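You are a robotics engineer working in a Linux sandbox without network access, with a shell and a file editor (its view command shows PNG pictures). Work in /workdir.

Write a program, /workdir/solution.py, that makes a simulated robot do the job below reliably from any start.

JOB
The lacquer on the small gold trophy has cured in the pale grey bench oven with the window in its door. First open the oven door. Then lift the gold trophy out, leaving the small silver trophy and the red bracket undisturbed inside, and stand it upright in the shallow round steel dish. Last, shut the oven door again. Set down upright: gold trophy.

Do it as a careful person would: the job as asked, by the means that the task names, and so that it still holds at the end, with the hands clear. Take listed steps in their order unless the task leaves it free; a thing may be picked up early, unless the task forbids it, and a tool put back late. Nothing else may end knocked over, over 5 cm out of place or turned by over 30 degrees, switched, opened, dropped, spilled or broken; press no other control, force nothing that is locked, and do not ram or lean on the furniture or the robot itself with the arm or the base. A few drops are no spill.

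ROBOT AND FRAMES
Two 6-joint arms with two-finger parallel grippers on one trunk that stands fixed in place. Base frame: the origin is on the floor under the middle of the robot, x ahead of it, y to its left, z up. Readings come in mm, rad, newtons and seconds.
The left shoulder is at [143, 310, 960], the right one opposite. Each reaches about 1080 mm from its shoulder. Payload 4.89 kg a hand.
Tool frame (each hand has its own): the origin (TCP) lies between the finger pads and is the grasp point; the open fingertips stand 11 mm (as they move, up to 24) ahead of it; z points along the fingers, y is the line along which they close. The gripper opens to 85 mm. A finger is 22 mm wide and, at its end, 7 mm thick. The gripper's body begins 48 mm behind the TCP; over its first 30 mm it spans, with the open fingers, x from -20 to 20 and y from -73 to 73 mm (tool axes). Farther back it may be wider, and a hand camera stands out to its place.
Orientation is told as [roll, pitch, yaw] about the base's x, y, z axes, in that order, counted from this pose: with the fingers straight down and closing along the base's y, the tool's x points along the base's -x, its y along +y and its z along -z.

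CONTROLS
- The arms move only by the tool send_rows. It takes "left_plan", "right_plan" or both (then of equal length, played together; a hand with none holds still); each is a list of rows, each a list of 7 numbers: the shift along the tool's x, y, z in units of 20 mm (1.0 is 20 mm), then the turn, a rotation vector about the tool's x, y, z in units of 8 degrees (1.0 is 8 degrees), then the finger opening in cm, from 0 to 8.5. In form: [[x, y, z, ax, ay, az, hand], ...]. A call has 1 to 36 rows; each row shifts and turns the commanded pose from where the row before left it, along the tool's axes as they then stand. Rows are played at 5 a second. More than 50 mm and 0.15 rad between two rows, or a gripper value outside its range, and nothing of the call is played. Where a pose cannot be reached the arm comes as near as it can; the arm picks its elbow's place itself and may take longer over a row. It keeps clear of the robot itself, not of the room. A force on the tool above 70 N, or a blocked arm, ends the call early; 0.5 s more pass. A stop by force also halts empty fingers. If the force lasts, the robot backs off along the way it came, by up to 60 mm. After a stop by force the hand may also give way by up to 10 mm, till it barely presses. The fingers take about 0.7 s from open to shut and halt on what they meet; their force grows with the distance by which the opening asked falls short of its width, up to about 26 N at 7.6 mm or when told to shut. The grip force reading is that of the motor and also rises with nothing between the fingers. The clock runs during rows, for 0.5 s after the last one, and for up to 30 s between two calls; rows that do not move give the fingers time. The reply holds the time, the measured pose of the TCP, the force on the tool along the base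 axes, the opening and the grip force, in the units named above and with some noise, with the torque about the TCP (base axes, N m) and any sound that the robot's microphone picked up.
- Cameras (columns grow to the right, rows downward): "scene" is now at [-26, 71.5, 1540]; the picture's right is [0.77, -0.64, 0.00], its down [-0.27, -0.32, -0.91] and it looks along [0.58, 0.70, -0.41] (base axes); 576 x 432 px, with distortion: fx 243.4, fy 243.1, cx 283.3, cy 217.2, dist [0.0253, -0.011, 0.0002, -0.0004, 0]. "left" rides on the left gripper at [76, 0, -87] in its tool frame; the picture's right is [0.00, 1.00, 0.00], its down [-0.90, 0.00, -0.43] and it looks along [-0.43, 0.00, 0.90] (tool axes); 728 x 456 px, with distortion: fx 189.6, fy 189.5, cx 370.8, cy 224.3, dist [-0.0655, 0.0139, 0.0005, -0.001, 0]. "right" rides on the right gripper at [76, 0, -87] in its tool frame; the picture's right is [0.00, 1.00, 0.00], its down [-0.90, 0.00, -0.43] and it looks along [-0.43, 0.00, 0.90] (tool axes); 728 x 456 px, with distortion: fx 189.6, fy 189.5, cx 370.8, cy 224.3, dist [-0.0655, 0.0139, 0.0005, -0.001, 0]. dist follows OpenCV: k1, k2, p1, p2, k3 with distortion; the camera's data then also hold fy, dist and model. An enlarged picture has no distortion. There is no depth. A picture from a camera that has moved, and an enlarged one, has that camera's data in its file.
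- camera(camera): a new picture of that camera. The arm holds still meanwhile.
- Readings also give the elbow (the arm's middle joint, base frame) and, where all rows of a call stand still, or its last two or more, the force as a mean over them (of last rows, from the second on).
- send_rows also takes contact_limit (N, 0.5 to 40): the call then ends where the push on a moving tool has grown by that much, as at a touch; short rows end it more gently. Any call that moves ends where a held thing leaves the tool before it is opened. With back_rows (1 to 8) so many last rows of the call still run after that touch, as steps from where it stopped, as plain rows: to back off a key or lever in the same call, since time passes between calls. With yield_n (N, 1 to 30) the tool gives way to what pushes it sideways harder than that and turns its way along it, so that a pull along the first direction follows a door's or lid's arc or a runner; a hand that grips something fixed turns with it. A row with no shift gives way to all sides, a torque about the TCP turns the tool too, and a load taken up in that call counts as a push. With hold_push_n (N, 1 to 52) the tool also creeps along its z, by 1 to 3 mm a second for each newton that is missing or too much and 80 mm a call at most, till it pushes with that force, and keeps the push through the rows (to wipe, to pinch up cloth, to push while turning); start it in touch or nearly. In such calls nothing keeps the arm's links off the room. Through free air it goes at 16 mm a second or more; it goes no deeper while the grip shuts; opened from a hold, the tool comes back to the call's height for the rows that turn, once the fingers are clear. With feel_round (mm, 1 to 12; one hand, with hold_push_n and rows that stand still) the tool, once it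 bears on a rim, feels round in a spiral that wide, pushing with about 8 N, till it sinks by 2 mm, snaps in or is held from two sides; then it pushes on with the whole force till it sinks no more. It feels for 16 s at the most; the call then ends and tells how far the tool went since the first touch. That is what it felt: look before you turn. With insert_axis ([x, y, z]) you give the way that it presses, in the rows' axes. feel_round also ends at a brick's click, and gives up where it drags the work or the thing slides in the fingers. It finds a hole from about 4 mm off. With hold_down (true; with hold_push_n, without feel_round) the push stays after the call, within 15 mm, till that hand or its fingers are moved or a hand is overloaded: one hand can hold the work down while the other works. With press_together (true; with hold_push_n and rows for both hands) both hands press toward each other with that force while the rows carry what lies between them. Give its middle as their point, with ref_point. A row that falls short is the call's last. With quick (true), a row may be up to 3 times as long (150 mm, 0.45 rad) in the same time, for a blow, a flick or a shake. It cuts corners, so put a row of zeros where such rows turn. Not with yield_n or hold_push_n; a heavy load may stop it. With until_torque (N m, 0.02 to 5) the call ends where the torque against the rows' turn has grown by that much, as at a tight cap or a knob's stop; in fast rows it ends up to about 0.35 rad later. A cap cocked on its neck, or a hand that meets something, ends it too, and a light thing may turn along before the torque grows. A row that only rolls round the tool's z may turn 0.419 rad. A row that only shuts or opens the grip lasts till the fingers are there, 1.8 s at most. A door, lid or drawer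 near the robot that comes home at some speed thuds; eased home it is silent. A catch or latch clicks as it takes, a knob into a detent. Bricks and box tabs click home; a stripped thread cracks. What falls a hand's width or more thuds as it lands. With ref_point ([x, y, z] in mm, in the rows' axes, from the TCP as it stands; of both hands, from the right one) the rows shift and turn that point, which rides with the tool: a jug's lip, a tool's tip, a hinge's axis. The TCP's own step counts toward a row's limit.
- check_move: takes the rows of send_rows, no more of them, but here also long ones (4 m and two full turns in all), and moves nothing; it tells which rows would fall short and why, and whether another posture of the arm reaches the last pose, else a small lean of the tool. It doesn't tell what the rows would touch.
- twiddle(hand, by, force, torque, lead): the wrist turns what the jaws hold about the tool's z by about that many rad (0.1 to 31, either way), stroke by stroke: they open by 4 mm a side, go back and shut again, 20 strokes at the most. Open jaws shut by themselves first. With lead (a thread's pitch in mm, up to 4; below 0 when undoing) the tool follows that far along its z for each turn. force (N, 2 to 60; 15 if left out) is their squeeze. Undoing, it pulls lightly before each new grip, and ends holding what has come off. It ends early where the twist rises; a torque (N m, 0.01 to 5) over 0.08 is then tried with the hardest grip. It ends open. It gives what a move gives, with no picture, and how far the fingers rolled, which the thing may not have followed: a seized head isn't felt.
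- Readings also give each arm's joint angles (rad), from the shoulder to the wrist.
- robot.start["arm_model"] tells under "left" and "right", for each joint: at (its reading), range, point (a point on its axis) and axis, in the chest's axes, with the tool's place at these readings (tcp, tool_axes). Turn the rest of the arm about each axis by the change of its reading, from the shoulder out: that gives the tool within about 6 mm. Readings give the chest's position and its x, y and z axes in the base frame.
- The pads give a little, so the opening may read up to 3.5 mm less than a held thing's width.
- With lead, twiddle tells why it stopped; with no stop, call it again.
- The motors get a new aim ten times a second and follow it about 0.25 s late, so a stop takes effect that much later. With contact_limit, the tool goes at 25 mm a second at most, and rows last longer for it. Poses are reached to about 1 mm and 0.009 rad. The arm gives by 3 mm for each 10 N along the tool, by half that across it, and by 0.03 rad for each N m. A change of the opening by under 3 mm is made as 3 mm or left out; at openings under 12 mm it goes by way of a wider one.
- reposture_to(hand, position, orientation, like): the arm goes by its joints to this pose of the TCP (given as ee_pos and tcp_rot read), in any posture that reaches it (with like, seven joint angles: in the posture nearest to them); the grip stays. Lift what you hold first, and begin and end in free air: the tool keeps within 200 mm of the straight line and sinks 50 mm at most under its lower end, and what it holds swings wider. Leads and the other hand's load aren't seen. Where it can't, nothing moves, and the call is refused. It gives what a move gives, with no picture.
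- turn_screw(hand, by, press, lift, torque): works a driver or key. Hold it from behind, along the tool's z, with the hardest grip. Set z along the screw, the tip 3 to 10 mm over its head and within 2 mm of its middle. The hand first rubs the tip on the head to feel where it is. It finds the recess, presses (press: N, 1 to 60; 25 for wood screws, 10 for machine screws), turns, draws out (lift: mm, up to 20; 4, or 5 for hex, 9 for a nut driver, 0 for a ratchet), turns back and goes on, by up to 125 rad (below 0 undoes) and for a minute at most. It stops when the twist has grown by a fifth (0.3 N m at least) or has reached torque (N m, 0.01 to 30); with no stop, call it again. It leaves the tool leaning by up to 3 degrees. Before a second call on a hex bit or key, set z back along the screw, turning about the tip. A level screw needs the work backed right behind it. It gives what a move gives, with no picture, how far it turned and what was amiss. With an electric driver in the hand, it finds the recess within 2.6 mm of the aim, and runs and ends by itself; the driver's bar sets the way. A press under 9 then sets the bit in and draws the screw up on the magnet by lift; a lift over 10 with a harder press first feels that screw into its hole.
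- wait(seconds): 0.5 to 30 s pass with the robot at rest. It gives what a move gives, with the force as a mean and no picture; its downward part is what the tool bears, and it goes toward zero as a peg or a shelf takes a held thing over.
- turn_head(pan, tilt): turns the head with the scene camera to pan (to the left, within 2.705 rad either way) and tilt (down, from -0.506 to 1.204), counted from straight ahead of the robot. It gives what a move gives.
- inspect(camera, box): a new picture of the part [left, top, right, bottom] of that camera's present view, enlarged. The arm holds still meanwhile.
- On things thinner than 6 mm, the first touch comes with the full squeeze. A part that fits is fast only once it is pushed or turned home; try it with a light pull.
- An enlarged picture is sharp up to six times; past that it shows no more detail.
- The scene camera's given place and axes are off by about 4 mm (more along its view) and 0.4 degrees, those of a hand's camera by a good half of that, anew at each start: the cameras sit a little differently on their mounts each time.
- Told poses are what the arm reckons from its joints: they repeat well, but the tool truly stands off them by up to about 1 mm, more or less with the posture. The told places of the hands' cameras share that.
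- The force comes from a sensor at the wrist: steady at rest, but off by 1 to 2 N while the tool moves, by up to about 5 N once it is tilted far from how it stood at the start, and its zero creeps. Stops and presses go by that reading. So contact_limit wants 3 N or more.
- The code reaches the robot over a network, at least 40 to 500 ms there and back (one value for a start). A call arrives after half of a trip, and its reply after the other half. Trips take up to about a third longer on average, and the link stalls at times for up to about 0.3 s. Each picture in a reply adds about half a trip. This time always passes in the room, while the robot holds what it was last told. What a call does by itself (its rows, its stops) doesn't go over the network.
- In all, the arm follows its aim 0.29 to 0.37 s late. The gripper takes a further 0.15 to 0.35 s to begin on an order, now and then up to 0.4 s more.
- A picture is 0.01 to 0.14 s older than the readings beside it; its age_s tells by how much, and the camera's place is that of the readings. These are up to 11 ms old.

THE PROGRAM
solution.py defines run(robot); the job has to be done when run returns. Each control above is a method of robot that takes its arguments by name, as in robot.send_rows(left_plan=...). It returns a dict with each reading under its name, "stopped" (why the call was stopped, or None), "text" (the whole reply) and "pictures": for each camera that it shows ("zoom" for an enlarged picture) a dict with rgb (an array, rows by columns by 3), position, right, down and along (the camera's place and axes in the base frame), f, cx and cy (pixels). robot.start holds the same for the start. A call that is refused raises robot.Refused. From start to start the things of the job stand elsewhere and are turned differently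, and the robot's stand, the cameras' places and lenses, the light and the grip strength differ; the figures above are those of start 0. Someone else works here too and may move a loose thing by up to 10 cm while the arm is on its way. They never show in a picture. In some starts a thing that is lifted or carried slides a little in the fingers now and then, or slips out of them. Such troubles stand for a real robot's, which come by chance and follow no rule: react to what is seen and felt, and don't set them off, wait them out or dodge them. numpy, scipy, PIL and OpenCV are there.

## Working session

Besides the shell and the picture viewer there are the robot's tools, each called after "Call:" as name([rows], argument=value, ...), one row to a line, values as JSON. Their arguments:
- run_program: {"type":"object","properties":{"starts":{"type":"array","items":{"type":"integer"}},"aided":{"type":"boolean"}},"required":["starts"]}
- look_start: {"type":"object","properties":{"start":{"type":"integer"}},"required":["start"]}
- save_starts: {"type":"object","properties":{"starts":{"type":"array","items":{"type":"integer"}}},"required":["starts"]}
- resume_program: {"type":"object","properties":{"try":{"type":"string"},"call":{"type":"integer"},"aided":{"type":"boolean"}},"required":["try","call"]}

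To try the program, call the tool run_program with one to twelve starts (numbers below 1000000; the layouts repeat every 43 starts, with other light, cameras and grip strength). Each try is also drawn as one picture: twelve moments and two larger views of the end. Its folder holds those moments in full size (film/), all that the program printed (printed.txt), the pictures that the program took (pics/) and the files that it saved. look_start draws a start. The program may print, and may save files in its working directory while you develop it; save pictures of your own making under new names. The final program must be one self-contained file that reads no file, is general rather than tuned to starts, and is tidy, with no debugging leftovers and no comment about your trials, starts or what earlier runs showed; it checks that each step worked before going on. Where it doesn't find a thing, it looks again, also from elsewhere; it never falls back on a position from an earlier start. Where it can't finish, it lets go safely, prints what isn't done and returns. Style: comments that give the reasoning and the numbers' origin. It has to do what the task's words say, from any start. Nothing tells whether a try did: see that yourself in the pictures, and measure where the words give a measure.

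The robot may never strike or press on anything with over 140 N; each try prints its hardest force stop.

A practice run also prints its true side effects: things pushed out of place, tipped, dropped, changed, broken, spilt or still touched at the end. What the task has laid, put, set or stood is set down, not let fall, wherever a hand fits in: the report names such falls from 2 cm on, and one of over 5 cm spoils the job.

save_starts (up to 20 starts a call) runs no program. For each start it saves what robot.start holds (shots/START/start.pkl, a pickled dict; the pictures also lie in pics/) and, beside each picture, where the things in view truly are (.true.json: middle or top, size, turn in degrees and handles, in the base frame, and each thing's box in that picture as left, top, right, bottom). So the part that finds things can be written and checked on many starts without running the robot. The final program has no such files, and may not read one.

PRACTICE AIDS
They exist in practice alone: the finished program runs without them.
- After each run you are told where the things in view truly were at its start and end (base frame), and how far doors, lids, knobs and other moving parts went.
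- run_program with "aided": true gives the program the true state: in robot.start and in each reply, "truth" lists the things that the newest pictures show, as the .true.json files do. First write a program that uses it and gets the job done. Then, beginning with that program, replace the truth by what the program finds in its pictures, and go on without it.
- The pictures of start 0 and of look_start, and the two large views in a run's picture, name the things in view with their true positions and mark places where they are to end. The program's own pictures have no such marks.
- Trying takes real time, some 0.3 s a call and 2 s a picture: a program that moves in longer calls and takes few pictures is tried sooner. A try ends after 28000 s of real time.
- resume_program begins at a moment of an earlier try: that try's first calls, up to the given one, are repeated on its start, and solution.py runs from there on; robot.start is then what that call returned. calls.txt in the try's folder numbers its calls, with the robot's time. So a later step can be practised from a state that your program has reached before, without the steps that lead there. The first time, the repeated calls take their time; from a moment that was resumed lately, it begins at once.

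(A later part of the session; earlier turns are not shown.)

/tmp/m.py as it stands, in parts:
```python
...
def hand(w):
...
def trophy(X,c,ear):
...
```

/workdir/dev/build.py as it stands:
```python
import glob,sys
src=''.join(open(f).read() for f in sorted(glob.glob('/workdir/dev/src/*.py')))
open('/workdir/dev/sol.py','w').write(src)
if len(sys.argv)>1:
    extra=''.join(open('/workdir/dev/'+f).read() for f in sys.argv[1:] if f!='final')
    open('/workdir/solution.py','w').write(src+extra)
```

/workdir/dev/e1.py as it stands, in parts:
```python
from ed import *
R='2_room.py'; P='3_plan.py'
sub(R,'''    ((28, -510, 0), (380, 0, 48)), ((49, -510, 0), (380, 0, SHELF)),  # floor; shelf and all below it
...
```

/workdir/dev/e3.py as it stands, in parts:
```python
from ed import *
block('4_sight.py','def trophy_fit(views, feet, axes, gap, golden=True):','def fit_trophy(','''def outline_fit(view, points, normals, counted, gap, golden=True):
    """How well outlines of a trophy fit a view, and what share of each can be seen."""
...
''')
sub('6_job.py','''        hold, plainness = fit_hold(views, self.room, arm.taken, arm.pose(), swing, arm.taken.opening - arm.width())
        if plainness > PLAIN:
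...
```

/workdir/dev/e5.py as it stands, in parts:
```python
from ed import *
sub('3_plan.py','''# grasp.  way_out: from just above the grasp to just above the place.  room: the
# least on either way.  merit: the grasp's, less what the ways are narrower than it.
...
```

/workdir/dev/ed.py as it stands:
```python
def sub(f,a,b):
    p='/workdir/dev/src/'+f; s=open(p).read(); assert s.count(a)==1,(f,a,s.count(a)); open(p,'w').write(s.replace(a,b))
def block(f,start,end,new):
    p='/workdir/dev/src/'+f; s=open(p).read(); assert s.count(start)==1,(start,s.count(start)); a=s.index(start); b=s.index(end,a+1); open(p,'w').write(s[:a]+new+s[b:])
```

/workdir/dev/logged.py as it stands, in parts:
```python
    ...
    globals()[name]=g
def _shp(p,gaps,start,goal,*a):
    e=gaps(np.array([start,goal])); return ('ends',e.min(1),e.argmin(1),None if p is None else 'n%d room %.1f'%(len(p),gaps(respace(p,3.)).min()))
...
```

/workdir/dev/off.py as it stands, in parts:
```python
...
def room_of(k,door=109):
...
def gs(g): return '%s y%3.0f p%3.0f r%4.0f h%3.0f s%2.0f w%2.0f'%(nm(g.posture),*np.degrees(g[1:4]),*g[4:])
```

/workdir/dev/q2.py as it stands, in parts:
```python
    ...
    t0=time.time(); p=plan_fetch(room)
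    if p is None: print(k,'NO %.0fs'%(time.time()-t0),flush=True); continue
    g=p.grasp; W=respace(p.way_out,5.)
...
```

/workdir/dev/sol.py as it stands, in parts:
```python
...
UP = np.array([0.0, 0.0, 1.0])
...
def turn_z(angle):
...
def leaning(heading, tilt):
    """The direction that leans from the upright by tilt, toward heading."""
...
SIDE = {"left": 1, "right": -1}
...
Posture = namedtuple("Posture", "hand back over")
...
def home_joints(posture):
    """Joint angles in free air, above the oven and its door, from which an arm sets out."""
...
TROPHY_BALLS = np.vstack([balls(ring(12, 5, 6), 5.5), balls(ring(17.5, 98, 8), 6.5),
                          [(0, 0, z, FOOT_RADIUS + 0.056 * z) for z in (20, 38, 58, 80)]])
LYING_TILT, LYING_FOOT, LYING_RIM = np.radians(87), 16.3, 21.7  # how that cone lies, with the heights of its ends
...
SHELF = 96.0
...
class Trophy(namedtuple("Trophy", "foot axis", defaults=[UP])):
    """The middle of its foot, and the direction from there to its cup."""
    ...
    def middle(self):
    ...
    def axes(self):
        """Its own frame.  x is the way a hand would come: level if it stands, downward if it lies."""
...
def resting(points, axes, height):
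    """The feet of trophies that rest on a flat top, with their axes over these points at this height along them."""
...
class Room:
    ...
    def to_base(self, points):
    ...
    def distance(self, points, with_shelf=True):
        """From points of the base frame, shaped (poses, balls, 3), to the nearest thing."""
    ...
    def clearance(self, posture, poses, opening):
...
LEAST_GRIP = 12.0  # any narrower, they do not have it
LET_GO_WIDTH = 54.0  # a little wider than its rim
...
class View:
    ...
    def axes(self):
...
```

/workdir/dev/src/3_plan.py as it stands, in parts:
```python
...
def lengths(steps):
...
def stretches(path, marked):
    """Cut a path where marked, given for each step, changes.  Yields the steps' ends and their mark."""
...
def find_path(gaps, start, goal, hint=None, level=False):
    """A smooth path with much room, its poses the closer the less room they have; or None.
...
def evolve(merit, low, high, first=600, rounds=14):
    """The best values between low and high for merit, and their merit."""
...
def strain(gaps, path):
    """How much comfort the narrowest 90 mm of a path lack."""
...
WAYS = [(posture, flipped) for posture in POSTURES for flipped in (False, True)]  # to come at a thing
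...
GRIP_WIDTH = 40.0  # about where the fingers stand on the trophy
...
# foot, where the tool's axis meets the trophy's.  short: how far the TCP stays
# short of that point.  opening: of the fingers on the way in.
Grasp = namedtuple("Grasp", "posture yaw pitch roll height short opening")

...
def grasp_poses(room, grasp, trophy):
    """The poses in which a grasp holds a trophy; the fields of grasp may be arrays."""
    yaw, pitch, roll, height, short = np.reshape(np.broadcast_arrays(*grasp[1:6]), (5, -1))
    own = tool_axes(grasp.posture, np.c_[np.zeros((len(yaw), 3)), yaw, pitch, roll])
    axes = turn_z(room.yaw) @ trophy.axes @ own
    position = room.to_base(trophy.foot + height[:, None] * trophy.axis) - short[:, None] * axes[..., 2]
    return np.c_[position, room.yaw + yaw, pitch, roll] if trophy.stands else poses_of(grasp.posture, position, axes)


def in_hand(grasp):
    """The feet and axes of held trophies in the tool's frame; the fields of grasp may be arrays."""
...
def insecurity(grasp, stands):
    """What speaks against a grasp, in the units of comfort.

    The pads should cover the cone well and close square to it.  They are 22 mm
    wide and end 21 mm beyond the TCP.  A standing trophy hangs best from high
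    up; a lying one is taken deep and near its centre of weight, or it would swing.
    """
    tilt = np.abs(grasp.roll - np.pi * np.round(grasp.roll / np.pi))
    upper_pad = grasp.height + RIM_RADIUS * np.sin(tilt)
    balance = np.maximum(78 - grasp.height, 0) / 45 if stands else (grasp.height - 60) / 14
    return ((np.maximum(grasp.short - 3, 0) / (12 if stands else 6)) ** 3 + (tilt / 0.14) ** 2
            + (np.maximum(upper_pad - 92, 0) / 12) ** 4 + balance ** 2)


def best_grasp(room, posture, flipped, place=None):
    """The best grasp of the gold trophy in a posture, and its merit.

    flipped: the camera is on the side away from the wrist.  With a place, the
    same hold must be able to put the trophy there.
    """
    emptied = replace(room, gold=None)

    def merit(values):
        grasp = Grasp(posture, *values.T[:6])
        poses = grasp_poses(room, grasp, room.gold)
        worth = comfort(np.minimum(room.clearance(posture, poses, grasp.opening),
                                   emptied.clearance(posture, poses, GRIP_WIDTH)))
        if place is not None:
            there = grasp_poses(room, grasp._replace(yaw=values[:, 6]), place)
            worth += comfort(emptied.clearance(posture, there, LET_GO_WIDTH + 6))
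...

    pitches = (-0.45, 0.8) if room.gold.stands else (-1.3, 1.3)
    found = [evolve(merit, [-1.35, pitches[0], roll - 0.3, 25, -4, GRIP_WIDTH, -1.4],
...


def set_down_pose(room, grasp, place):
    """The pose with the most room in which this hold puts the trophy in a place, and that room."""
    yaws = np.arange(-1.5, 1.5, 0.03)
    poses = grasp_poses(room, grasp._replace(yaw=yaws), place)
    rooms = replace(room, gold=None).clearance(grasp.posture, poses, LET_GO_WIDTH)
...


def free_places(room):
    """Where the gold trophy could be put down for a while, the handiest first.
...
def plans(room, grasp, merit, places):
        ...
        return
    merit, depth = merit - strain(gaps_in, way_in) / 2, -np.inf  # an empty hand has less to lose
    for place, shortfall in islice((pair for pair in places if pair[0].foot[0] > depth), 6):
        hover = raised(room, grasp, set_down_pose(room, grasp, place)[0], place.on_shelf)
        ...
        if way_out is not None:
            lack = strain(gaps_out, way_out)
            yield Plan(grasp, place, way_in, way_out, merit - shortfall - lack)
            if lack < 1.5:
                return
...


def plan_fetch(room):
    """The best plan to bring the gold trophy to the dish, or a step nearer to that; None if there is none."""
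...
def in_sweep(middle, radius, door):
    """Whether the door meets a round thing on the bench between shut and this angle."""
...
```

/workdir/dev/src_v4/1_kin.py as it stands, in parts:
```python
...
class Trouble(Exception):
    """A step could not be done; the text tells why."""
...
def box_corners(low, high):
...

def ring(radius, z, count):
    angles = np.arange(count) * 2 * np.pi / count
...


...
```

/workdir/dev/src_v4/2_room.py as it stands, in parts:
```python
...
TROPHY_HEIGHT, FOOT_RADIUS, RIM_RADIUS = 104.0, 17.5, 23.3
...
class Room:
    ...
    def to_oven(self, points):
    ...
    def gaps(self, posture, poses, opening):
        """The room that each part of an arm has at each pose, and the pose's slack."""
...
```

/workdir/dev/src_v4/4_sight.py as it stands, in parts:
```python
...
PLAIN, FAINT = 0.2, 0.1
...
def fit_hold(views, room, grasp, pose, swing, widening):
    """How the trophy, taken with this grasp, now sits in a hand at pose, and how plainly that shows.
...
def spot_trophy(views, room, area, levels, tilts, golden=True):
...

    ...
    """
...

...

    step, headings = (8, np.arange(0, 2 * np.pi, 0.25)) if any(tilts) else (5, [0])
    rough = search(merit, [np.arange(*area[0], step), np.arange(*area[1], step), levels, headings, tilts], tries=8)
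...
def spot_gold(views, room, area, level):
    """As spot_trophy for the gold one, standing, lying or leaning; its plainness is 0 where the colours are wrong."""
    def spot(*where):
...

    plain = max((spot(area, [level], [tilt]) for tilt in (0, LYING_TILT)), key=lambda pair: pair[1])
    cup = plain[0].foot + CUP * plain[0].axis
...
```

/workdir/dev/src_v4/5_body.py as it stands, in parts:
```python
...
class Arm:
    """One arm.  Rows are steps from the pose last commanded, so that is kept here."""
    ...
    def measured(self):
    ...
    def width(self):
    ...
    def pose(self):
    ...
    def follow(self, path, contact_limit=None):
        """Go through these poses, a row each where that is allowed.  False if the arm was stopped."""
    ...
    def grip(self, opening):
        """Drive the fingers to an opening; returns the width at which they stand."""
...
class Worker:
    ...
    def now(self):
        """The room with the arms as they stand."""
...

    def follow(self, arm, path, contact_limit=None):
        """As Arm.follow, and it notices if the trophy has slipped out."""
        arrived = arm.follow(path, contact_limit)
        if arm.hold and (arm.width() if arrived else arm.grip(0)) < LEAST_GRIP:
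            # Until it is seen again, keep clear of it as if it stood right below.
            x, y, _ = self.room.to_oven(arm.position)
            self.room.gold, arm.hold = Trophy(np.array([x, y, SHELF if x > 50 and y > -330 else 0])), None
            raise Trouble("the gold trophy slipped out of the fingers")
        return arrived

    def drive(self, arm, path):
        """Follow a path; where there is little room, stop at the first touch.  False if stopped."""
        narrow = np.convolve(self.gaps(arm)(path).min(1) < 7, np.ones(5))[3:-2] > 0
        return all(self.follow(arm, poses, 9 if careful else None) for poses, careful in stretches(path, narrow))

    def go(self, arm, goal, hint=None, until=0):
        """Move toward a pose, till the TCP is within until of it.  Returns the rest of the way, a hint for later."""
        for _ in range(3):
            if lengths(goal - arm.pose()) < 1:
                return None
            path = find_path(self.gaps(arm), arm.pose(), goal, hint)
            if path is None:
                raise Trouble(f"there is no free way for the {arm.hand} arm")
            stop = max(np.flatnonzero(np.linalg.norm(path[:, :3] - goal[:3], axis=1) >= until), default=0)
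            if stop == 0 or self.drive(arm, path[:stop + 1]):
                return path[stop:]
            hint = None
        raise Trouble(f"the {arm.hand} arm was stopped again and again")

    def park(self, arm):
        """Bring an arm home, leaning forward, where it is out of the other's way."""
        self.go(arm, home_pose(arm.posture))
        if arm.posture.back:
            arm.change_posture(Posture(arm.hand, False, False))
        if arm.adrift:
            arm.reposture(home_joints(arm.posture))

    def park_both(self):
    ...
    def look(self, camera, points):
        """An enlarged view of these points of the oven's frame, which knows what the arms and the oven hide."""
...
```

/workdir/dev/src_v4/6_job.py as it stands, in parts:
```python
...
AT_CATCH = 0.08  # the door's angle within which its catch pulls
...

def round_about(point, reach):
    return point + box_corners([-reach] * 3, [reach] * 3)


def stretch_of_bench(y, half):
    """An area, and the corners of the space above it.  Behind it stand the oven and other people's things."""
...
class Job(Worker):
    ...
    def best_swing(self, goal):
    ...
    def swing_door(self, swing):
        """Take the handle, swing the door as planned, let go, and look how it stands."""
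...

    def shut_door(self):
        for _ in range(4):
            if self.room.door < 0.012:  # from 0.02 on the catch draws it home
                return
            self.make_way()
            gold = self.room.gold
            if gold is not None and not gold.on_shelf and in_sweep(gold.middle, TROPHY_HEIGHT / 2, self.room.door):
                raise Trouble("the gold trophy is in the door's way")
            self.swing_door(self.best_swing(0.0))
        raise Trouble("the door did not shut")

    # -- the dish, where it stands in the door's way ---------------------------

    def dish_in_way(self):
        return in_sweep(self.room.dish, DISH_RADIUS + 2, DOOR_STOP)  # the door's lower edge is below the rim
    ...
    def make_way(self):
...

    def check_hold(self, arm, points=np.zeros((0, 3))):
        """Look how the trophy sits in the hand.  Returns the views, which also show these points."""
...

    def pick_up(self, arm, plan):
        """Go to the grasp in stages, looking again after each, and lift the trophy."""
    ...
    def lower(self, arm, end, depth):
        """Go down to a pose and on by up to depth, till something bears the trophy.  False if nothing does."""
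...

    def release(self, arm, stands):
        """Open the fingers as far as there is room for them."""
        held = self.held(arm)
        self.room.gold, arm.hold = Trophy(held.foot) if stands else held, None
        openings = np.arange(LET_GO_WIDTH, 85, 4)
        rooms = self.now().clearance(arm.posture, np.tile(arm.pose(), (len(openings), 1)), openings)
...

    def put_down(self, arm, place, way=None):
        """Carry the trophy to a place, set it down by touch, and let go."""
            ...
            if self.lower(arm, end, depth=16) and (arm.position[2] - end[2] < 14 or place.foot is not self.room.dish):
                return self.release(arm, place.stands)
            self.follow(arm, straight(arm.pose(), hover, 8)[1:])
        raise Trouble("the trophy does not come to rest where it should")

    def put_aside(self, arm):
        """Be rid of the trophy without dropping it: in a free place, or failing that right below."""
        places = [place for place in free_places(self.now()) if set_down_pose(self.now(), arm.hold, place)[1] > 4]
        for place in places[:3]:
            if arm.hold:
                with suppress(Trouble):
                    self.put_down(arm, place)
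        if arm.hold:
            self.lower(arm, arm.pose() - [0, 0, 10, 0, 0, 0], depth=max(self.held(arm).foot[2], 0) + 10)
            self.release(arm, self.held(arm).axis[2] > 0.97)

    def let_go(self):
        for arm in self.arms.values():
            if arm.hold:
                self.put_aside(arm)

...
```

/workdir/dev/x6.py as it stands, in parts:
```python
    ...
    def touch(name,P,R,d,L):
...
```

```bash
cd /workdir/dev; cat > e7.py <<'EOF'
from ed import *
sub('3_plan.py','''    merit, depth = merit - strain(gaps_in, way_in) / 2, -np.inf  # an empty hand has less to lose
''','''    merit, depth = merit - strain(gaps_in, way_in) / 2, -np.inf
''')
sub('3_plan.py','''            lack = strain(gaps_out, way_out)
''','''            lack = 2 * strain(gaps_out, way_out)  # a laden hand has more to lose
''')
sub('3_plan.py','if lack < 1.5:','if lack < 2:')
sub('3_plan.py','''# short of that point.  opening: of the fingers on the way in.
Grasp = namedtuple("Grasp", "posture yaw pitch roll height short opening")''','''# short of that point.  opening: of the fingers on the way in.  skew: by how much
# the closing fingers have to swing a lying trophy round on its support.
Grasp = namedtuple("Grasp", "posture yaw pitch roll height short opening skew", defaults=[0.0])''')
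sub('3_plan.py','''    yaw, pitch, roll, height, short = np.reshape(np.broadcast_arrays(*grasp[1:6]), (5, -1))
''','''    yaw, pitch, roll, height, short, _, skew = np.reshape(np.broadcast_arrays(*grasp[1:]), (7, -1))
''')
sub('3_plan.py','''    axes = turn_z(room.yaw) @ trophy.axes @ own
''','''    axes = Rotation.from_rotvec(np.outer(room.yaw + skew, UP)).as_matrix() @ trophy.axes @ own
''')
sub('3_plan.py','''    return ((np.maximum(grasp.short - 3, 0) / (12 if stands else 6)) ** 3 + (tilt / 0.14) ** 2
            + (np.maximum(upper_pad - 92, 0) / 12) ** 4 + balance ** 2)''','''    return ((np.maximum(grasp.short - 3, 0) / (12 if stands else 6)) ** 3 + (tilt / 0.14) ** 2
            + (np.maximum(upper_pad - 92, 0) / 12) ** 4 + balance ** 2 + (grasp.skew / 0.2) ** 2)''')
sub('3_plan.py','''        grasp = Grasp(posture, *values.T[:6])
''','''        grasp = Grasp(posture, *values.T[:7])
''')
sub('3_plan.py','grasp._replace(yaw=values[:, 6]), place)','grasp._replace(yaw=values[:, 7], skew=0), place)')
block('3_plan.py','    pitches = (-0.45, 0.8) if','def set_down_pose(','''    (up, down), skew = (-0.45, 0.8) if room.gold.stands else (-1.3, 1.3), 0.6 * room.gold.lies
    found = [evolve(merit, [-1.35, up, roll - 0.3, 25, -4, GRIP_WIDTH, -skew, -1.4],
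                    [1.35, down, roll + 0.3, 110, 34, 85, skew, 1.4]) for roll in ((np.pi, -np.pi) if flipped else (0,))]
    values, worth = max(found, key=lambda pair: pair[1])
    return Grasp(posture, *values[:7]), worth


''')
sub('3_plan.py','grasp_poses(room, grasp._replace(yaw=yaws), place)','grasp_poses(room, grasp._replace(yaw=yaws, skew=0), place)')
EOF
python3 e7.py; python3 build.py; sed -i 's/\*g\[4:\])/*g[4:7])+(" k%.0f"%np.degrees(g.skew) if g.skew else "")/' off.py; tail -1 off.py; cat > q6.py <<'EOF'
# trophies toppled in the oven near where they stood: is there a grasp, with and without skew?
from off import *
import sol
rng=np.random.default_rng(int(sys.argv[1])); n=0; out=[]
while n<int(sys.argv[2]):
    k=int(rng.choice([3,8,10,13,15,19,25,28,30,32,33,40,42,4,9,14,22,29,38]))
    room=room_of(k); room.parked={h:home_joints(Posture(h,False,False)) for h in SIDE}
    g=room.gold.foot; s=rng.uniform(0,1); p=g*(1-s)+s*np.array([50,rng.uniform(-290,-100),SHELF])
    ax=leaning(rng.uniform(0,6.28),LYING_TILT); foot=resting(p+16*ax*(1,1,0),ax,0); t=Trophy(foot,ax)
    if t.middle[0]<62: continue
    B=t.foot+TROPHY_BALLS[:,:3]@t.axes.T
    if (replace(room,gold=None).distance(room.to_base(B)[None],with_shelf=False)[0]-TROPHY_BALLS[:,3]).min()<-1: continue
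    room.gold=t; n+=1; r=[]; t0=time.time()
    for lies in (False,True):
        class T(Trophy):
            @property
            def lies(s): return lies
        room.gold=T(*t)
        g,m=max((best_grasp(room,*w) for w in WAYS),key=lambda p:p[1])
        r.append('%s m%6.1f c%5.1f'%(gs(g),m,room.clearance(g.posture,grasp_poses(room,g,t),g.opening)[0]))
    out.append((k,list(t.foot),list(ax),m)); json.dump(out,open('/tmp/q6_%s.json'%sys.argv[1],'w'))
    print('%2d'%k,t.middle[:2].round(),'%4.0f'%np.degrees(np.arctan2(ax[1],ax[0])),' | '.join(r),'%.0fs'%(time.time()-t0),flush=True)
EOF
ulimit -v 1400000; (timeout 550 python3 q6.py 1 20 > /tmp/q6.txt 2>&1 &); timeout 550 python3 q6.py 2 20; sleep 10; cat /tmp/q6.txt
```

```text
def gs(g): return '%s y%3.0f p%3.0f r%4.0f h%3.0f s%2.0f w%2.0f'%(nm(g.posture),*np.degrees(g[1:4]),*g[4:7])+(" k%.0f"%np.degrees(g.skew) if g.skew else "")
14 [ 215. -100.]   33 RBu y-21 p-47 r  17 h 44 s14 w85 m -20.2 c  1.7 | RBu y  2 p-53 r   1 h 49 s12 w61 k-19 m -14.6 c  2.1 13s
10 [  66. -235.] -128 L u y  5 p 32 r-181 h 68 s 8 w59 m  -4.1 c  7.6 | R u y  5 p 32 r 180 h 68 s 7 w58 k1 m  -4.0 c  8.0 12s
30 [ 172. -256.]  -50 L u y 36 p-29 r -17 h 66 s21 w47 m -44.4 c  0.1 | L u y 20 p-42 r-189 h 72 s14 w58 k22 m -29.3 c -0.3 13s
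 3 [ 121. -207.]  -10 L u y 18 p-41 r   2 h 92 s14 w47 m -23.5 c  0.6 | L u y 18 p-41 r-175 h 91 s15 w47 k2 m -24.5 c  0.7 14s
13 [ 220. -195.]   36 L u y-13 p-55 r-167 h 63 s10 w73 m -10.7 c  2.8 | L u y  2 p-56 r-179 h 59 s 8 w72 k-11 m  -6.9 c  4.0 14s
33 [ 162. -203.]   15 RBo y  3 p-71 r 179 h 35 s 8 w59 m  -8.9 c  3.8 | RBo y  1 p-66 r   0 h 42 s 9 w66 k7 m  -8.0 c  4.0 11s
15 [ 207. -150.]  -78 R u y 43 p-30 r 168 h 76 s19 w40 m -58.0 c -2.7 | R u y 18 p-51 r 167 h 74 s12 w80 k34 m -25.1 c  1.5 9s
 3 [ 139. -115.]   -7 RBu y 37 p-57 r 192 h 37 s 9 w40 m-108.4 c-11.7 | RBu y 39 p-37 r   3 h 25 s21 w40 k-28 m -83.9 c -4.1 9s
30 [ 220. -214.]    2 RBu y 34 p-62 r-197 h 74 s11 w62 m -41.6 c -2.5 | RBu y 12 p-66 r-175 h 72 s12 w53 k12 m -39.3 c -2.5 9s
30 [ 139. -259.] -157 R u y 18 p 34 r 179 h 81 s15 w48 m -18.6 c  1.3 | R u y 19 p 33 r-178 h 83 s14 w47 k2 m -18.3 c  1.4 9s
38 [ 117. -209.]   66 L u y-21 p-38 r-164 h 76 s13 w64 m -18.5 c  1.8 | L u y -3 p-44 r 188 h 76 s 9 w84 k-21 m -12.2 c  3.6 9s
30 [ 150. -280.]   -9 RBu y -8 p-45 r-163 h 66 s 5 w46 m -45.4 c -3.3 | L u y 13 p-44 r 186 h 72 s14 w52 k-18 m -25.0 c  0.1 9s
40 [ 127. -215.]  -70 RBu y 36 p -2 r   0 h 63 s19 w42 m -35.2 c  0.0 | L u y 36 p -3 r   2 h 65 s19 w42 k3 m -35.5 c -0.1 8s
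32 [ 145. -108.]  -20 RBu y  3 p-50 r 168 h 96 s 3 w56 m -22.6 c  0.2 | RBu y-17 p-48 r   5 h 99 s 8 w63 k17 m -22.7 c  0.5 9s
38 [ 239. -244.]  -18 RBu y -8 p-59 r 187 h 73 s 8 w72 m  -6.8 c  4.7 | RBu y -3 p-59 r-179 h 69 s 9 w74 k-5 m  -6.0 c  4.7 9s
14 [ 206. -225.]  -62 RBu y 38 p-38 r-187 h 81 s18 w40 m -51.7 c -2.2 | RBu y  8 p-51 r  -9 h 41 s11 w68 k31 m -20.8 c  1.9 9s
 4 [ 147. -204.]  -92 R u y 38 p  3 r-178 h 68 s19 w42 m -37.8 c -0.6 | L u y 20 p 46 r-165 h 53 s14 w84 k-32 m -28.9 c  0.7 8s
15 [ 176. -170.]  -96 R u y 42 p  1 r   3 h 66 s18 w40 m -45.4 c -1.8 | RBu y 25 p-43 r-197 h 73 s13 w76 k34 m -44.0 c -1.2 8s
15 [157. -75.]  156 R u y-32 p 32 r 178 h 75 s19 w44 m -36.0 c -0.1 | R u y-25 p 45 r-192 h 43 s17 w52 k14 m -33.2 c -0.0 8s
38 [ 187. -176.]  -13 R u y  1 p-57 r-182 h 56 s 9 w54 m  -6.2 c  4.0 | R u y -1 p-66 r 179 h 49 s 9 w76 k3 m  -6.4 c  4.1 8s
30 [ 122. -283.]  -19 R o y 17 p-74 r -10 h 25 s11 w40 m -20.0 c  1.2 | R u y -2 p-74 r  -2 h 25 s10 w48 k10 m -14.2 c  3.3 13s
15 [ 143. -256.]  -89 R u y 43 p -3 r   6 h 83 s15 w40 m -50.2 c -3.1 | R u y 37 p -8 r  15 h 91 s15 w43 k0 m -49.5 c -2.4 13s
28 [ 149. -246.]  -76 RBu y 25 p-52 r-192 h 98 s15 w46 m -29.6 c  0.4 | R u y 14 p-51 r-185 h 92 s12 w65 k29 m -25.4 c  1.1 12s
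 8 [129. -94.]  -14 R u y 14 p-42 r-163 h 25 s19 w40 m -50.0 c -0.5 | RBu y 17 p-25 r 189 h 25 s18 w50 k-18 m -36.5 c  0.4 11s
 4 [ 105. -144.]   42 R u y 38 p-60 r -10 h 25 s20 w40 m -62.9 c -2.4 | RBu y-22 p-13 r-194 h 25 s17 w85 k29 m -40.3 c  2.1 13s
 9 [ 67. -88.]  165 L u y-38 p  7 r 184 h 87 s 5 w82 m  -6.9 c  7.9 | L u y-39 p  4 r   3 h 86 s 4 w81 k-5 m  -6.7 c  8.5 12s
29 [ 220. -155.]  -53 RBu y 44 p-26 r-195 h 60 s20 w40 m -59.9 c -2.7 | RBu y 23 p-51 r 163 h 58 s15 w81 k34 m -28.8 c  1.8 9s
15 [132. -90.] -177 R u y -9 p 55 r  -7 h 66 s10 w61 m  -7.9 c  3.4 | R u y -2 p 74 r 178 h 75 s 7 w63 k7 m  -6.1 c  5.2 9s
22 [ 149. -246.] -128 R u y 27 p 32 r   8 h 79 s18 w48 m -29.6 c  0.5 | R u y 18 p 41 r   9 h 73 s13 w72 k-28 m -22.7 c  1.2 9s
15 [  98. -143.]   77 R u y-23 p-30 r  17 h 74 s15 w81 m -21.1 c  1.6 | R u y -7 p-37 r   7 h 69 s11 w67 k-24 m -14.9 c  2.7 9s
 4 [ 163. -137.]  -13 RBu y 33 p-42 r-197 h 95 s14 w47 m -34.7 c -0.2 | RBu y  7 p-50 r   2 h 84 s 7 w59 k28 m -23.5 c  0.2 9s
22 [266. -96.]   59 RBu y-45 p-36 r-163 h 27 s19 w52 m-133.1 c-11.9 | RBu y 18 p-57 r 191 h 25 s21 w53 k-33 m -70.9 c -1.5 9s
28 [  99. -227.]  -68 R u y 15 p-38 r 167 h 73 s12 w66 m -14.9 c  1.9 | R u y  2 p-49 r-186 h 63 s10 w63 k19 m -10.1 c  3.5 9s
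19 [ 197. -254.]   -2 R u y 12 p-66 r 170 h 28 s 9 w44 m -15.4 c  1.9 | RBo y  0 p-67 r   0 h 26 s 8 w46 k5 m -14.2 c  2.1 9s
25 [ 230. -213.]   26 RBu y-50 p-32 r -11 h 32 s18 w40 m -95.5 c -7.7 | RBu y-50 p-29 r -15 h 29 s19 w40 k2 m -94.3 c -6.9 9s
15 [ 142. -182.] -121 R u y 33 p 18 r  -2 h 77 s18 w44 m -35.3 c -0.3 | R u y 34 p 14 r  -1 h 81 s17 w44 k4 m -36.3 c -0.7 9s
33 [ 101. -268.]  -99 R u y 28 p  4 r  -0 h 61 s17 w44 m -23.1 c  0.9 | R u y  5 p-55 r-188 h 71 s10 w83 k26 m -13.7 c  3.8 8s
10 [ 240. -271.]  -10 RBu y-35 p-50 r-163 h 68 s15 w74 m -40.8 c -1.6 | RBu y-14 p-61 r-180 h 72 s11 w70 k-17 m -18.1 c  0.4 8s
33 [ 171. -226.]   48 R u y-25 p-41 r-163 h 29 s17 w43 m -33.5 c  0.5 | R u y -1 p-61 r-175 h 51 s10 w83 k-23 m -11.5 c  3.6 8s
29 [ 182. -198.]  -13 RBu y -3 p-52 r-178 h 49 s 9 w48 m  -7.3 c  3.2 | RBu y -3 p-51 r-178 h 52 s 9 w49 k-4 m  -7.6 c  2.9 8s
```

```bash
cd /workdir/dev; cat > e8.py <<'EOF'
from ed import *
block('6_job.py','    def check_hold(self','    def pick_up(self','')
block('6_job.py','    def release(self','    def put_down(self','')
block('5_body.py','    def follow(self, arm, path','    def park(self','''    def follow(self, arm, path, contact_limit=None):
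        """As Arm.follow, and it notices if the trophy has slipped out."""
        arrived = arm.follow(path, contact_limit)
        if arm.hold and (arm.width() if arrived else arm.grip(0)) < LEAST_GRIP:
            # Until it is seen again, take it to stand right below.  Shut fingers may bear on its rim then.
            x, y, _ = self.held(arm).middle
            self.release(arm, Trophy(np.array([x, y, SHELF if x > 50 and y > -330 else 0])))
            raise Trouble("the gold trophy slipped out of the fingers")
        return arrived

    def drive(self, arm, path):
        """Follow a path.  False if stopped.

        Where there is little room, or the trophy is carried in the oven, go slowly and stop at the first touch.
        """
        narrow = (self.gaps(arm)(path).min(1) < 7) | bool(arm.hold) & (self.room.to_oven(path[:, :3])[:, 0] > 40)
        careful = np.convolve(narrow, np.ones(5))[3:-2] > 0
        return all(self.follow(arm, poses, 9 if slowly else None) for poses, slowly in stretches(path, careful))

    def go(self, arm, goal, hint=None, until=0):
        """Move toward a pose, till the TCP is within until of it.  Returns the rest of the way, a hint for later."""
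        for _ in range(3):
            if lengths(goal - arm.pose()) < 1:
                return None
            level = arm.hold and self.room.gold.stands and self.held(arm).on_shelf
            path = find_path(self.gaps(arm), arm.pose(), goal, hint, level)
            if path is None:
                raise Trouble(f"there is no free way for the {arm.hand} arm")
            stop = max(np.flatnonzero(np.linalg.norm(path[:, :3] - goal[:3], axis=1) >= until), default=0)
            if stop == 0 or self.drive(arm, path[:stop + 1]):
                return path[stop:]
            if arm.hold:  # the trophy may have shifted in the fingers, before the touch or by it
                self.check_hold(arm)
            hint = None
        raise Trouble(f"the {arm.hand} arm was stopped again and again")

''')
open('/workdir/dev/src/5_body.py','a').write('''
    # -- the trophy in the hand ------------------------------------------------

    def held(self, arm):
        """The trophy where the hand has it."""
        (foot,), (axis,) = in_hand(arm.hold)
        position, axes = arm.measured()
        return Trophy(self.room.to_oven(position + axes @ foot), turn_z(-self.room.yaw) @ axes @ axis)

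    def check_hold(self, arm, points=np.zeros((0, 3))):
        """Look how the trophy sits in the hand.  Returns the views, which also show these points."""
        points = np.r_[points, round_about(self.room.to_oven(arm.position), 90)]
        views = [self.look(camera, points) for camera in (arm.hand, "scene")]
        swing = 0.6 if self.room.gold.stands else 1.5  # one that was taken lying may come to hang
        widening = arm.width() - arm.taken.opening
        hold, plainness = fit_hold(views, self.room, arm.taken, arm.pose(), swing, widening)
        if plainness > PLAIN or widening > 3:  # once it has surely sunk, even a faint fit is the better guess
            arm.hold = hold
        return views

    def release(self, arm, gold):
        """Note where the trophy is left, and open the fingers as far as there is room for them."""
        self.room.gold, arm.hold = gold, None
        openings = np.arange(LET_GO_WIDTH - 4, 85, 4)
        rooms = self.now().clearance(arm.posture, np.tile(arm.pose(), (len(openings), 1)), openings)
        arm.grip(openings[rooms.argmax()])
''')
block('6_job.py','def round_about(','def stretch_of_bench(','')
sub('1_kin.py','''def ring(''','''def round_about(point, reach):
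    return point + box_corners([-reach] * 3, [reach] * 3)


def ring(''')
sub('6_job.py','''                return self.release(arm, place.stands)
''','''                held = self.held(arm)
                return self.release(arm, Trophy(held.foot) if place.stands else held)
''')
block('6_job.py','    def put_aside(self','    def let_go(self','''    def put_aside(self, arm):
        """Be rid of the trophy without dropping it: in a free place near by, or failing that right below."""
        self.check_hold(arm)
        places = [place for place in free_places(self.now()) if set_down_pose(self.now(), arm.hold, place)[1] > 4]
        foot = self.held(arm).foot
        for place in sorted(places, key=lambda place: np.linalg.norm(place.foot - foot))[:3]:
            if arm.hold:
                with suppress(Trouble):
                    self.put_down(arm, place)
        if arm.hold:
            self.lower(arm, arm.pose() - [0, 0, 10, 0, 0, 0], depth=max(self.held(arm).foot[2], 0) + 10)
            held = self.held(arm)
            self.release(arm, Trophy(held.foot) if held.axis[2] > 0.97 else held)

''')
sub('4_sight.py','''    """As spot_trophy for the gold one, standing, lying or leaning; its plainness is 0 where the colours are wrong."""''',
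'''    """As spot_trophy for the gold one, however it came to rest; its plainness is 0 where the colours are wrong."""''')
sub('4_sight.py','for tilt in (0, LYING_TILT)), key','for tilt in (0, LYING_TILT, np.pi)), key')
sub('4_sight.py','if any(tilts) else (5, [0])','if max(np.sin(tilts)) > 0.1 else (5, [0])')
block('2_room.py','    @property\n    def play(self','    @property\n    def middle','''    @property
    def play(self):
        """Along and about which axes its support lets it move; one that leans on something may do all."""
        rests = abs(self.axis[2]) == 1 or self.lies
        return np.array([(1, 1, 0), (0, 0, self.lies)]) if rests else np.ones((2, 3))

''')
block('6_job.py','    def shut_door(self','    # -- the dish, where','''    def shut_door(self):
        for _ in range(4):
            if self.room.door < 0.012:  # from 0.02 on the catch draws it home
                return
            self.make_way()
            gold, before = self.room.gold, self.room.door
            if gold is not None and not gold.on_shelf and in_sweep(gold.middle, TROPHY_HEIGHT / 2, before):
                raise Trouble("the gold trophy is in the door's way")
            self.swing_door(self.best_swing(0.0))
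            if gold is None and self.room.door > AT_CATCH:
                raise Trouble("something is in the door's way, and it may be the gold trophy")
        raise Trouble("the door did not shut")

''')
sub('6_job.py','gold, before = self.room.gold, self.room.door\n','gold = self.room.gold\n')
sub('6_job.py','TROPHY_HEIGHT / 2, before)','TROPHY_HEIGHT / 2, self.room.door)')
EOF
python3 e8.py; python3 build.py; sed -n '/#173 /,$p' ../runs/050_start1042/log.txt | grep "send\|door" | cut -c1-170 | head -24; cat s2.py
```

```text
  #174 498s l send n3  [-300.5  139.1  181. ] F [1.8, -0.6, 1.0] w 9.6  
  #175 522s l send n36 cl30 [ -87.6 -319.2  181.7] F [1.5, 8.9, -2.6] w 9.6  
  #176 524s l send n2 cl30 [ -72.5 -322.9  181.6] F [-25.2, 20.3, -7.8] w 9.6  
  #177 526s l send n8  [ -66.6 -323.3  183.3] F [-9.4, 10.6, 0.1] w 9.3 STOP stopped in row 6 (left hand): the force on the tool passed its limit at 77 N (the readings ar
  #178 528s l send n3  [ -66.7 -323.2  183.4] F [-0.2, 3.0, 0.9] w 30.0  
  #179 536s l send n31  [-302.1   60.6  471.7] F [-0.2, 3.4, 0.8] w 30.0  
>> look_at_door
    spot_door 7.39115555718762 0.0s
<< look_at_door cpu 0s door 7.4 clicks 0
< swing_door cpu 3s door 7.4 clicks 0
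> swing_door
  #184 541s l send n3  [-303.8   63.1  471.7] F [-0.3, 3.0, 1.4] w 30.0  
  #185 549s l send n30  [ -77.2 -322.6  182.1] F [-0.8, 2.9, 1.3] w 30.0  
  #187 551s l send n3  [ -77.8 -322.3  181.8] F [-0.8, 5.7, 1.4] w 9.6  
  #188 552s l send n1 cl30 [ -77.  -322.5  182.1] F [-27.2, 16.7, 1.6] w 9.6  
  #189 555s l send n10  [ -63.5 -323.6  183. ] F [-10.3, 8.6, 6.7] w 11.7 STOP stopped in row 10 (left hand): the force on the tool passed its limit at 75 N (the readings
  #190 557s l send n3  [ -64.  -323.4  182.9] F [-2.1, 4.2, 1.3] w 29.7  
  #191 566s l send n33  [-304.5   60.4  470. ] F [-0.6, 3.0, 0.2] w 29.7  
>> look_at_door
    spot_door 7.563042895726867 0.0s
<< look_at_door cpu 0s door 7.6 clicks 0
< swing_door cpu 2s door 7.6 clicks 0
> swing_door
  #194 568s l send n3  [-303.8   63.2  471.8] F [-0.4, 2.7, 0.8] w 29.7  
from nd import *
import sol
_st=sol.spot_trophy; LOG=[]
def st(*a,**k):
    r=_st(*a,**k); LOG.append(r); return r
sol.spot_trophy=st
def ts(t): return '%s t%3.0f h%4.0f'%(t.middle.round(0),np.degrees(np.arccos(t.axis[2])),np.degrees(np.arctan2(*t.axis[1::-1])))
for d in runs(*sys.argv[1:]):
    M=shots(d); eps=[]
    for k,m in enumerate(M):
        if m['tag']=='search_bench':
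            if not eps or eps[-1][-1]!=k-1 or len(eps[-1])==6: eps.append([])
            eps[-1].append(k)
    for e in eps:
        room=room_at(M[e[-1]]); V=[view(M[k],room) for k in e]; g=M[e[-1]]['truth'].get('gold')
        if g is None: continue
        tm=room.to_oven(g['centre']); t=time.time(); cl=replace(room,gold=None,dish=None)
        a,pa=sol.spot_gold(V[:3],cl,stretch_of_bench(tm[1]+20,200)[0],0); LOG.clear()
        b,pb=sol.spot_gold(V,cl,a.middle[:2,None]+(-60,61),0)
        print(d[-11:],len(e),'true',tm.round(),'t%3d'%g.get('tilt',0),'| first %.2f e%4.1f'%(pa,np.linalg.norm(a.middle-tm)),'|',ts(b),'e%4.1f'%np.linalg.norm(b.middle-tm),' '.join('%.2f'%p for _,p in LOG),'%.0fs'%(time.time()-t),flush=True)
```

```bash
cd /workdir/dev; ulimit -v 1400000; cat > q7.py <<'EOF'
from off import *
for k,xy in ((10,(-8,-338)),(1,(-70,-300)),(9,(-60,-200))):
    room=room_of(k); room.parked={h:home_joints(Posture(h,False,False)) for h in SIDE}
    room.gold=Trophy(np.r_[xy,104.],leaning(0,np.pi)); out=str(k)
    for step in range(4):
        t0=time.time(); p=plan_fetch(room)
        if p is None: out+=' NO %.0fs'%(time.time()-t0); break
        kind='dish' if p.place.foot is room.dish else ('stand' if p.place.stands else 'LAY')
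        out+=' | %s m%.0f %s %.0fs'%(gs(p.grasp).replace('  ',' '),p.merit,kind,time.time()-t0)
        if kind=='dish': break
        room.gold=p.place
    print(out,flush=True)
EOF
(timeout 500 python3 q7.py > /tmp/q7.txt 2>&1 &); timeout 560 python3 s2.py '050_*' '049_*' '048_*'; cat /tmp/q7.txt
```

```text
0_start1042 6 true [  -7. -339.   53.] t180 | first 0.31 e 0.9 | [  -7. -340.   52.] t180 h   0 e 1.0 0.08 0.13 0.35 0.15 9s
0_start1042 6 true [  -8. -338.   53.] t180 | first 0.31 e 1.1 | [  -8. -339.   52.] t180 h   0 e 1.1 0.09 0.12 0.32 0.16 9s
0_start1042 6 true [  -8. -338.   53.] t180 | first 0.28 e 1.6 | [  -7. -339.   52.] t180 h   0 e 1.4 0.08 0.16 0.31 0.15 9s
0_start1042 3 true [  -8. -338.   53.] t180 | first 0.31 e 1.8 | [  -7. -340.   52.] t180 h   0 e 1.7 0.19 0.21 0.31 0.23 7s
0_start1043 6 true [-101. -310.   20.] t 87 | first 0.46 e 0.8 | [-102. -309.   19.] t 87 h-133 e 0.8 0.05 0.45 0.14 0.45 10s
0_start1043 6 true [ -62. -715.   39.] t 70 | first 0.15 e21.9 | [ -62. -714.   39.] t 70 h-163 e 0.6 0.10 0.12 0.08 0.43 9s
9_start1035 6 true [ -77. -137.   19.] t 87 | first 0.38 e 1.0 | [ -77. -137.   19.] t 87 h 116 e 0.3 0.11 0.40 0.09 0.41 8s
9_start1035 6 true [ -97. -492.   19.] t 87 | first 0.39 e 0.4 | [ -97. -491.   19.] t 87 h-142 e 0.4 0.09 0.38 0.12 0.38 9s
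9_start1035 6 true [ -97. -492.   19.] t 87 | first 0.40 e 0.4 | [ -97. -491.   19.] t 87 h-142 e 0.5 0.09 0.38 0.12 0.38 8s
048_start12 6 true [ -26. -171.   19.] t 87 | first 0.30 e 1.0 | [ -26. -170.   19.] t 87 h  69 e 0.8 0.07 0.33 0.12 0.33 8s
048_start23 6 true [  72. -641.   56.] t  0 | first 0.29 e 5.2 | [  76. -642.   52.] t  0 h   0 e 5.9 0.28 0.15 0.08 0.36 9s
048_start35 3 true [  65. -125.  148.] t  0 | first 0.00 e108.1 | [  15. -134.   52.] t  0 h   0 e108.1 0.06 0.09 0.04 0.09 7s
048_start35 6 true [ -59. -269.   52.] t  0 | first 0.40 e 0.6 | [ -59. -270.   52.] t  0 h   0 e 0.7 0.41 0.13 0.08 0.41 9s
048_start41 6 true [ -55. -196.   19.] t 87 | first 0.42 e 1.2 | [ -54. -196.   19.] t 87 h-171 e 1.0 0.09 0.42 0.16 0.44 9s
048_start41 6 true [ -76. -175.   19.] t 87 | first 0.44 e 1.6 | [ -76. -176.   19.] t 87 h 164 e 1.5 0.09 0.44 0.13 0.44 9s
10 | L o y 14 p -3 r-178 h 48 s 9 w75 m-10 dish 31s
1 | R o y -0 p-13 r  2 h 90 s16 w70 m-30 dish 63s
```

```bash
cd /workdir; cat /tmp/q7.txt; python3 dev/mk_resume.py 10 slipped
```

```text
10 | L o y 14 p -3 r-178 h 48 s 9 w75 m-10 dish 31s
1 | R o y -0 p-13 r  2 h 90 s16 w70 m-30 dish 63s
9 NO 63s
```

Call:
resume_program(try="050_start1042", call=101, aided=true)

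```text
start 1042: the program crashed; ended at 431 s after 57 calls; force stops 0; side effects: trophy tipped; trophy was let fall 4 cm into its place; picture: runs/053_start1042/film.png
truly, at the start (base frame, mm): curing oven door middle [765.0, 30.0, 1074.0], turned to 0.0 degrees (shut 0.0, open 110.0); trophy middle [983.0, -85.0, 1048.0], turned 68.0 degrees; steel parts dish middle [653.0, -272.0, 913.0], turned 133.0 degrees; trophy middle [886.0, -49.0, 1048.0], turned -92.0 degrees; powdered bracket middle [906.0, 59.0, 1018.0], turned 37.0 degrees
truly, at the end (base frame, mm): curing oven door middle [578.0, 257.0, 1074.0], turned to 108.8 degrees (shut 0.0, open 110.0); trophy middle [745.0, -129.0, 952.0], turned 108.0 degrees; steel parts dish middle [653.0, -272.0, 913.0], turned 133.0 degrees; trophy middle [895.0, -85.0, 1048.0], turned -64.0 degrees; powdered bracket middle [906.0, 59.0, 1018.0], turned 37.0 degrees; curing oven heat dial middle [768.0, -225.0, 1100.0], turned to 0.0 degrees (shut 0.0, open 90.0)
truly, parts that move: curing oven door turns from 0 (shut) to 110 (open) degrees: 0 at the start, 0 to 108.8 on the way, 108.8 at the end; curing oven fan turns from 0 (shut) to 360 (open) degrees: 0 at the start, 0 to 0 on the way, 0 at the end; curing oven heat dial turns from 0 (shut) to 90 (open) degrees: 0 at the start, 0 to 0 on the way, 0 at the end; curing oven start button slides from 0 (shut) to 5 (open) mm: -0 at the start, -0 to -0 on the way, -0 at the end; curing oven stop button slides from 0 (shut) to 5 (open) mm: -0 at the start, -0 to -0 on the way, -0 at the end; wing nuts drawer slides from 0 (shut) to 115 (open) mm: -0 at the start, -0 to -0 on the way, -0 at the end; vibratory tumbler lid turns from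 0 (shut) to 100 (open) degrees: -0 at the start, -0 to -0 on the way, -0 at the end; tumbler bowl slides from -4 (shut) to 4 (open) mm: -0 at the start, -0 to -0 on the way, -0 at the end
Traceback (most recent call last):
  File "solution.py", line 2407, in run
    job.attempt('a',job.move_trophy); job.attempt('b',job.let_go,job.shut_door,job.park_both)
    ~~~~~~~~~~~^^^^^^^^^^^^^^^^^^^^^
  File "solution.py", line 2266, in attempt
    step()
    ~~~~^^
  File "solution.py", line 2240, in move_trophy
    before, plan = self.room.gold, plan_fetch(self.at_home())
                                   ~~~~~~~~~~^^^^^^^^^^^^^^^^
  File "solution.py", line 2353, in g
    t=_time.process_time(); r=f(*a,**k); log('   ',name,*show(r,*a,**k),'%.1fs'%(_time.process_time()-t)); return r
                              ~^^^^^^^^
  File "solution.py", line 895, in plan_fetch
    for plan in plans(room, grasp, merit, places):
                ~~~~~^^^^^^^^^^^^^^^^^^^^^^^^^^^^
  File "solution.py", line 878, in plans
    way_out = find_path(gaps_out, lifted, hover, level=room.gold.stands and room.gold.on_shelf)
  File "solution.py", line 2353, in g
    t=_time.process_time(); r=f(*a,**k); log('   ',name,*show(r,*a,**k),'%.1fs'%(_time.process_time()-t)); return r
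                                                         ~~~~^^^^^^^^^^
TypeError: _shp() got an unexpected keyword argument 'level'
```

```bash
cd /workdir; sed -i 's/def _shp(p,gaps,start,goal,\*a):/def _shp(p,gaps,start,goal,*a,**k):/; s/_wrap(.plan_fetch.,lambda r,\*a:(.PLAN.,r and _gs(r.grasp),r and _ts(r.place)))/_wrap("plan_fetch",lambda r,*a:("PLAN",r and _gs(r.grasp),r and _ts(r.place),r and "m%.1f"%r.merit))/' dev/logged.py; sed -i "s/\*np.degrees(g\[1:4\]),\*g\[4:7\])/*np.degrees(g[1:4]),*g[4:7])+(' k%.0f'%np.degrees(g.skew) if g.skew else '')/" dev/logged.py; grep -n "_shp\|plan_fetch\|def _gs" dev/logged.py; python3 dev/mk_resume.py 10 slipped
```

```text
9:def _gs(g): return '%s y%3.0f p%3.0f r%4.0f h%3.0f s%2.0f w%2.0f'%(_nm(g.posture),*np.degrees(g[1:4]),*g[4:7])+(' k%.0f'%np.degrees(g.skew) if g.skew else '')
71:def _shp(p,gaps,start,goal,*a,**k):
73:_wrap('find_path',_shp)
85:_wrap("plan_fetch",lambda r,*a:("PLAN",r and _gs(r.grasp),r and _ts(r.place),r and "m%.1f"%r.merit))
```

Call:
resume_program(try="050_start1042", call=101, aided=true)

```text
start 1042: the program ran to its end; ended at 2183 s after 653 calls; force stops 0; side effects: none; picture: runs/054_start1042/film.png
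truly, at the start (base frame, mm): curing oven door middle [765.0, 30.0, 1074.0], turned to 0.0 degrees (shut 0.0, open 110.0); trophy middle [983.0, -85.0, 1048.0], turned 68.0 degrees; steel parts dish middle [653.0, -272.0, 913.0], turned 133.0 degrees; trophy middle [886.0, -49.0, 1048.0], turned -92.0 degrees; powdered bracket middle [906.0, 59.0, 1018.0], turned 37.0 degrees
truly, at the end (base frame, mm): curing oven door middle [765.0, 30.0, 1074.0], turned to -0.0 degrees (shut 0.0, open 110.0); trophy middle [668.0, -277.0, 956.0], turned 161.0 degrees; steel parts dish middle [653.0, -272.0, 913.0], turned 133.0 degrees; trophy middle [895.0, -85.0, 1048.0], turned -64.0 degrees; powdered bracket middle [906.0, 59.0, 1018.0], turned 37.0 degrees; curing oven heat dial middle [768.0, -225.0, 1100.0], turned to 0.0 degrees (shut 0.0, open 90.0)
truly, parts that move: curing oven door turns from 0 (shut) to 110 (open) degrees: 0 at the start, 0 to 108.8 on the way, -0 at the end; curing oven heat dial turns from 0 (shut) to 90 (open) degrees: 0 at the start, 0 to 0 on the way, 0 at the end; vibratory tumbler lid turns from 0 (shut) to 100 (open) degrees: -0 at the start, -0 to -0 on the way, -0 at the end; tumbler bowl slides from -4 (shut) to 4 (open) mm: -0 at the start, -0 to -0 on the way, -0 at the end; curing oven start button slides from 0 (shut) to 5 (open) mm: -0 at the start, -0 to -0 on the way, -0 at the end; curing oven stop button slides from 0 (shut) to 5 (open) mm: -0 at the start, -0 to -0 on the way, -0 at the end; curing oven fan turns from 0 (shut) to 360 (open) degrees: 0 at the start, 0 to 0 on the way, 0 at the end; paint shaker start button slides from 0 (shut) to 5 (open) mm: -0 at the start, -0 to -0 on the way, -0 at the end
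Looking again: the hand cannot put the trophy there as it holds it now.
Looking again: the hand cannot put the trophy there as it holds it now.
Looking again: the hand cannot put the trophy there as it holds it now.
Looking again: the hand cannot put the trophy there as it holds it now.
Looking again: the hand cannot put the trophy there as it holds it now.
Looking again: the hand cannot put the trophy there as it holds it now.
Looking again: the hand cannot put the trophy there as it holds it now.
Looking again: the hand cannot put the trophy there as it holds it now.
Looking again: the hand cannot put the trophy there as it holds it now.
Looking again: the hand cannot put the trophy there as it holds it now.
Looking again: the hand cannot put the trophy there as it holds it now.
Looking again: the hand cannot put the trophy there as it holds it now.
Looking again: the hand cannot put the trophy there as it holds it now.
Looking again: the hand cannot put the trophy there as it holds it now.
Looking again: the gold trophy is no longer where it was.
```

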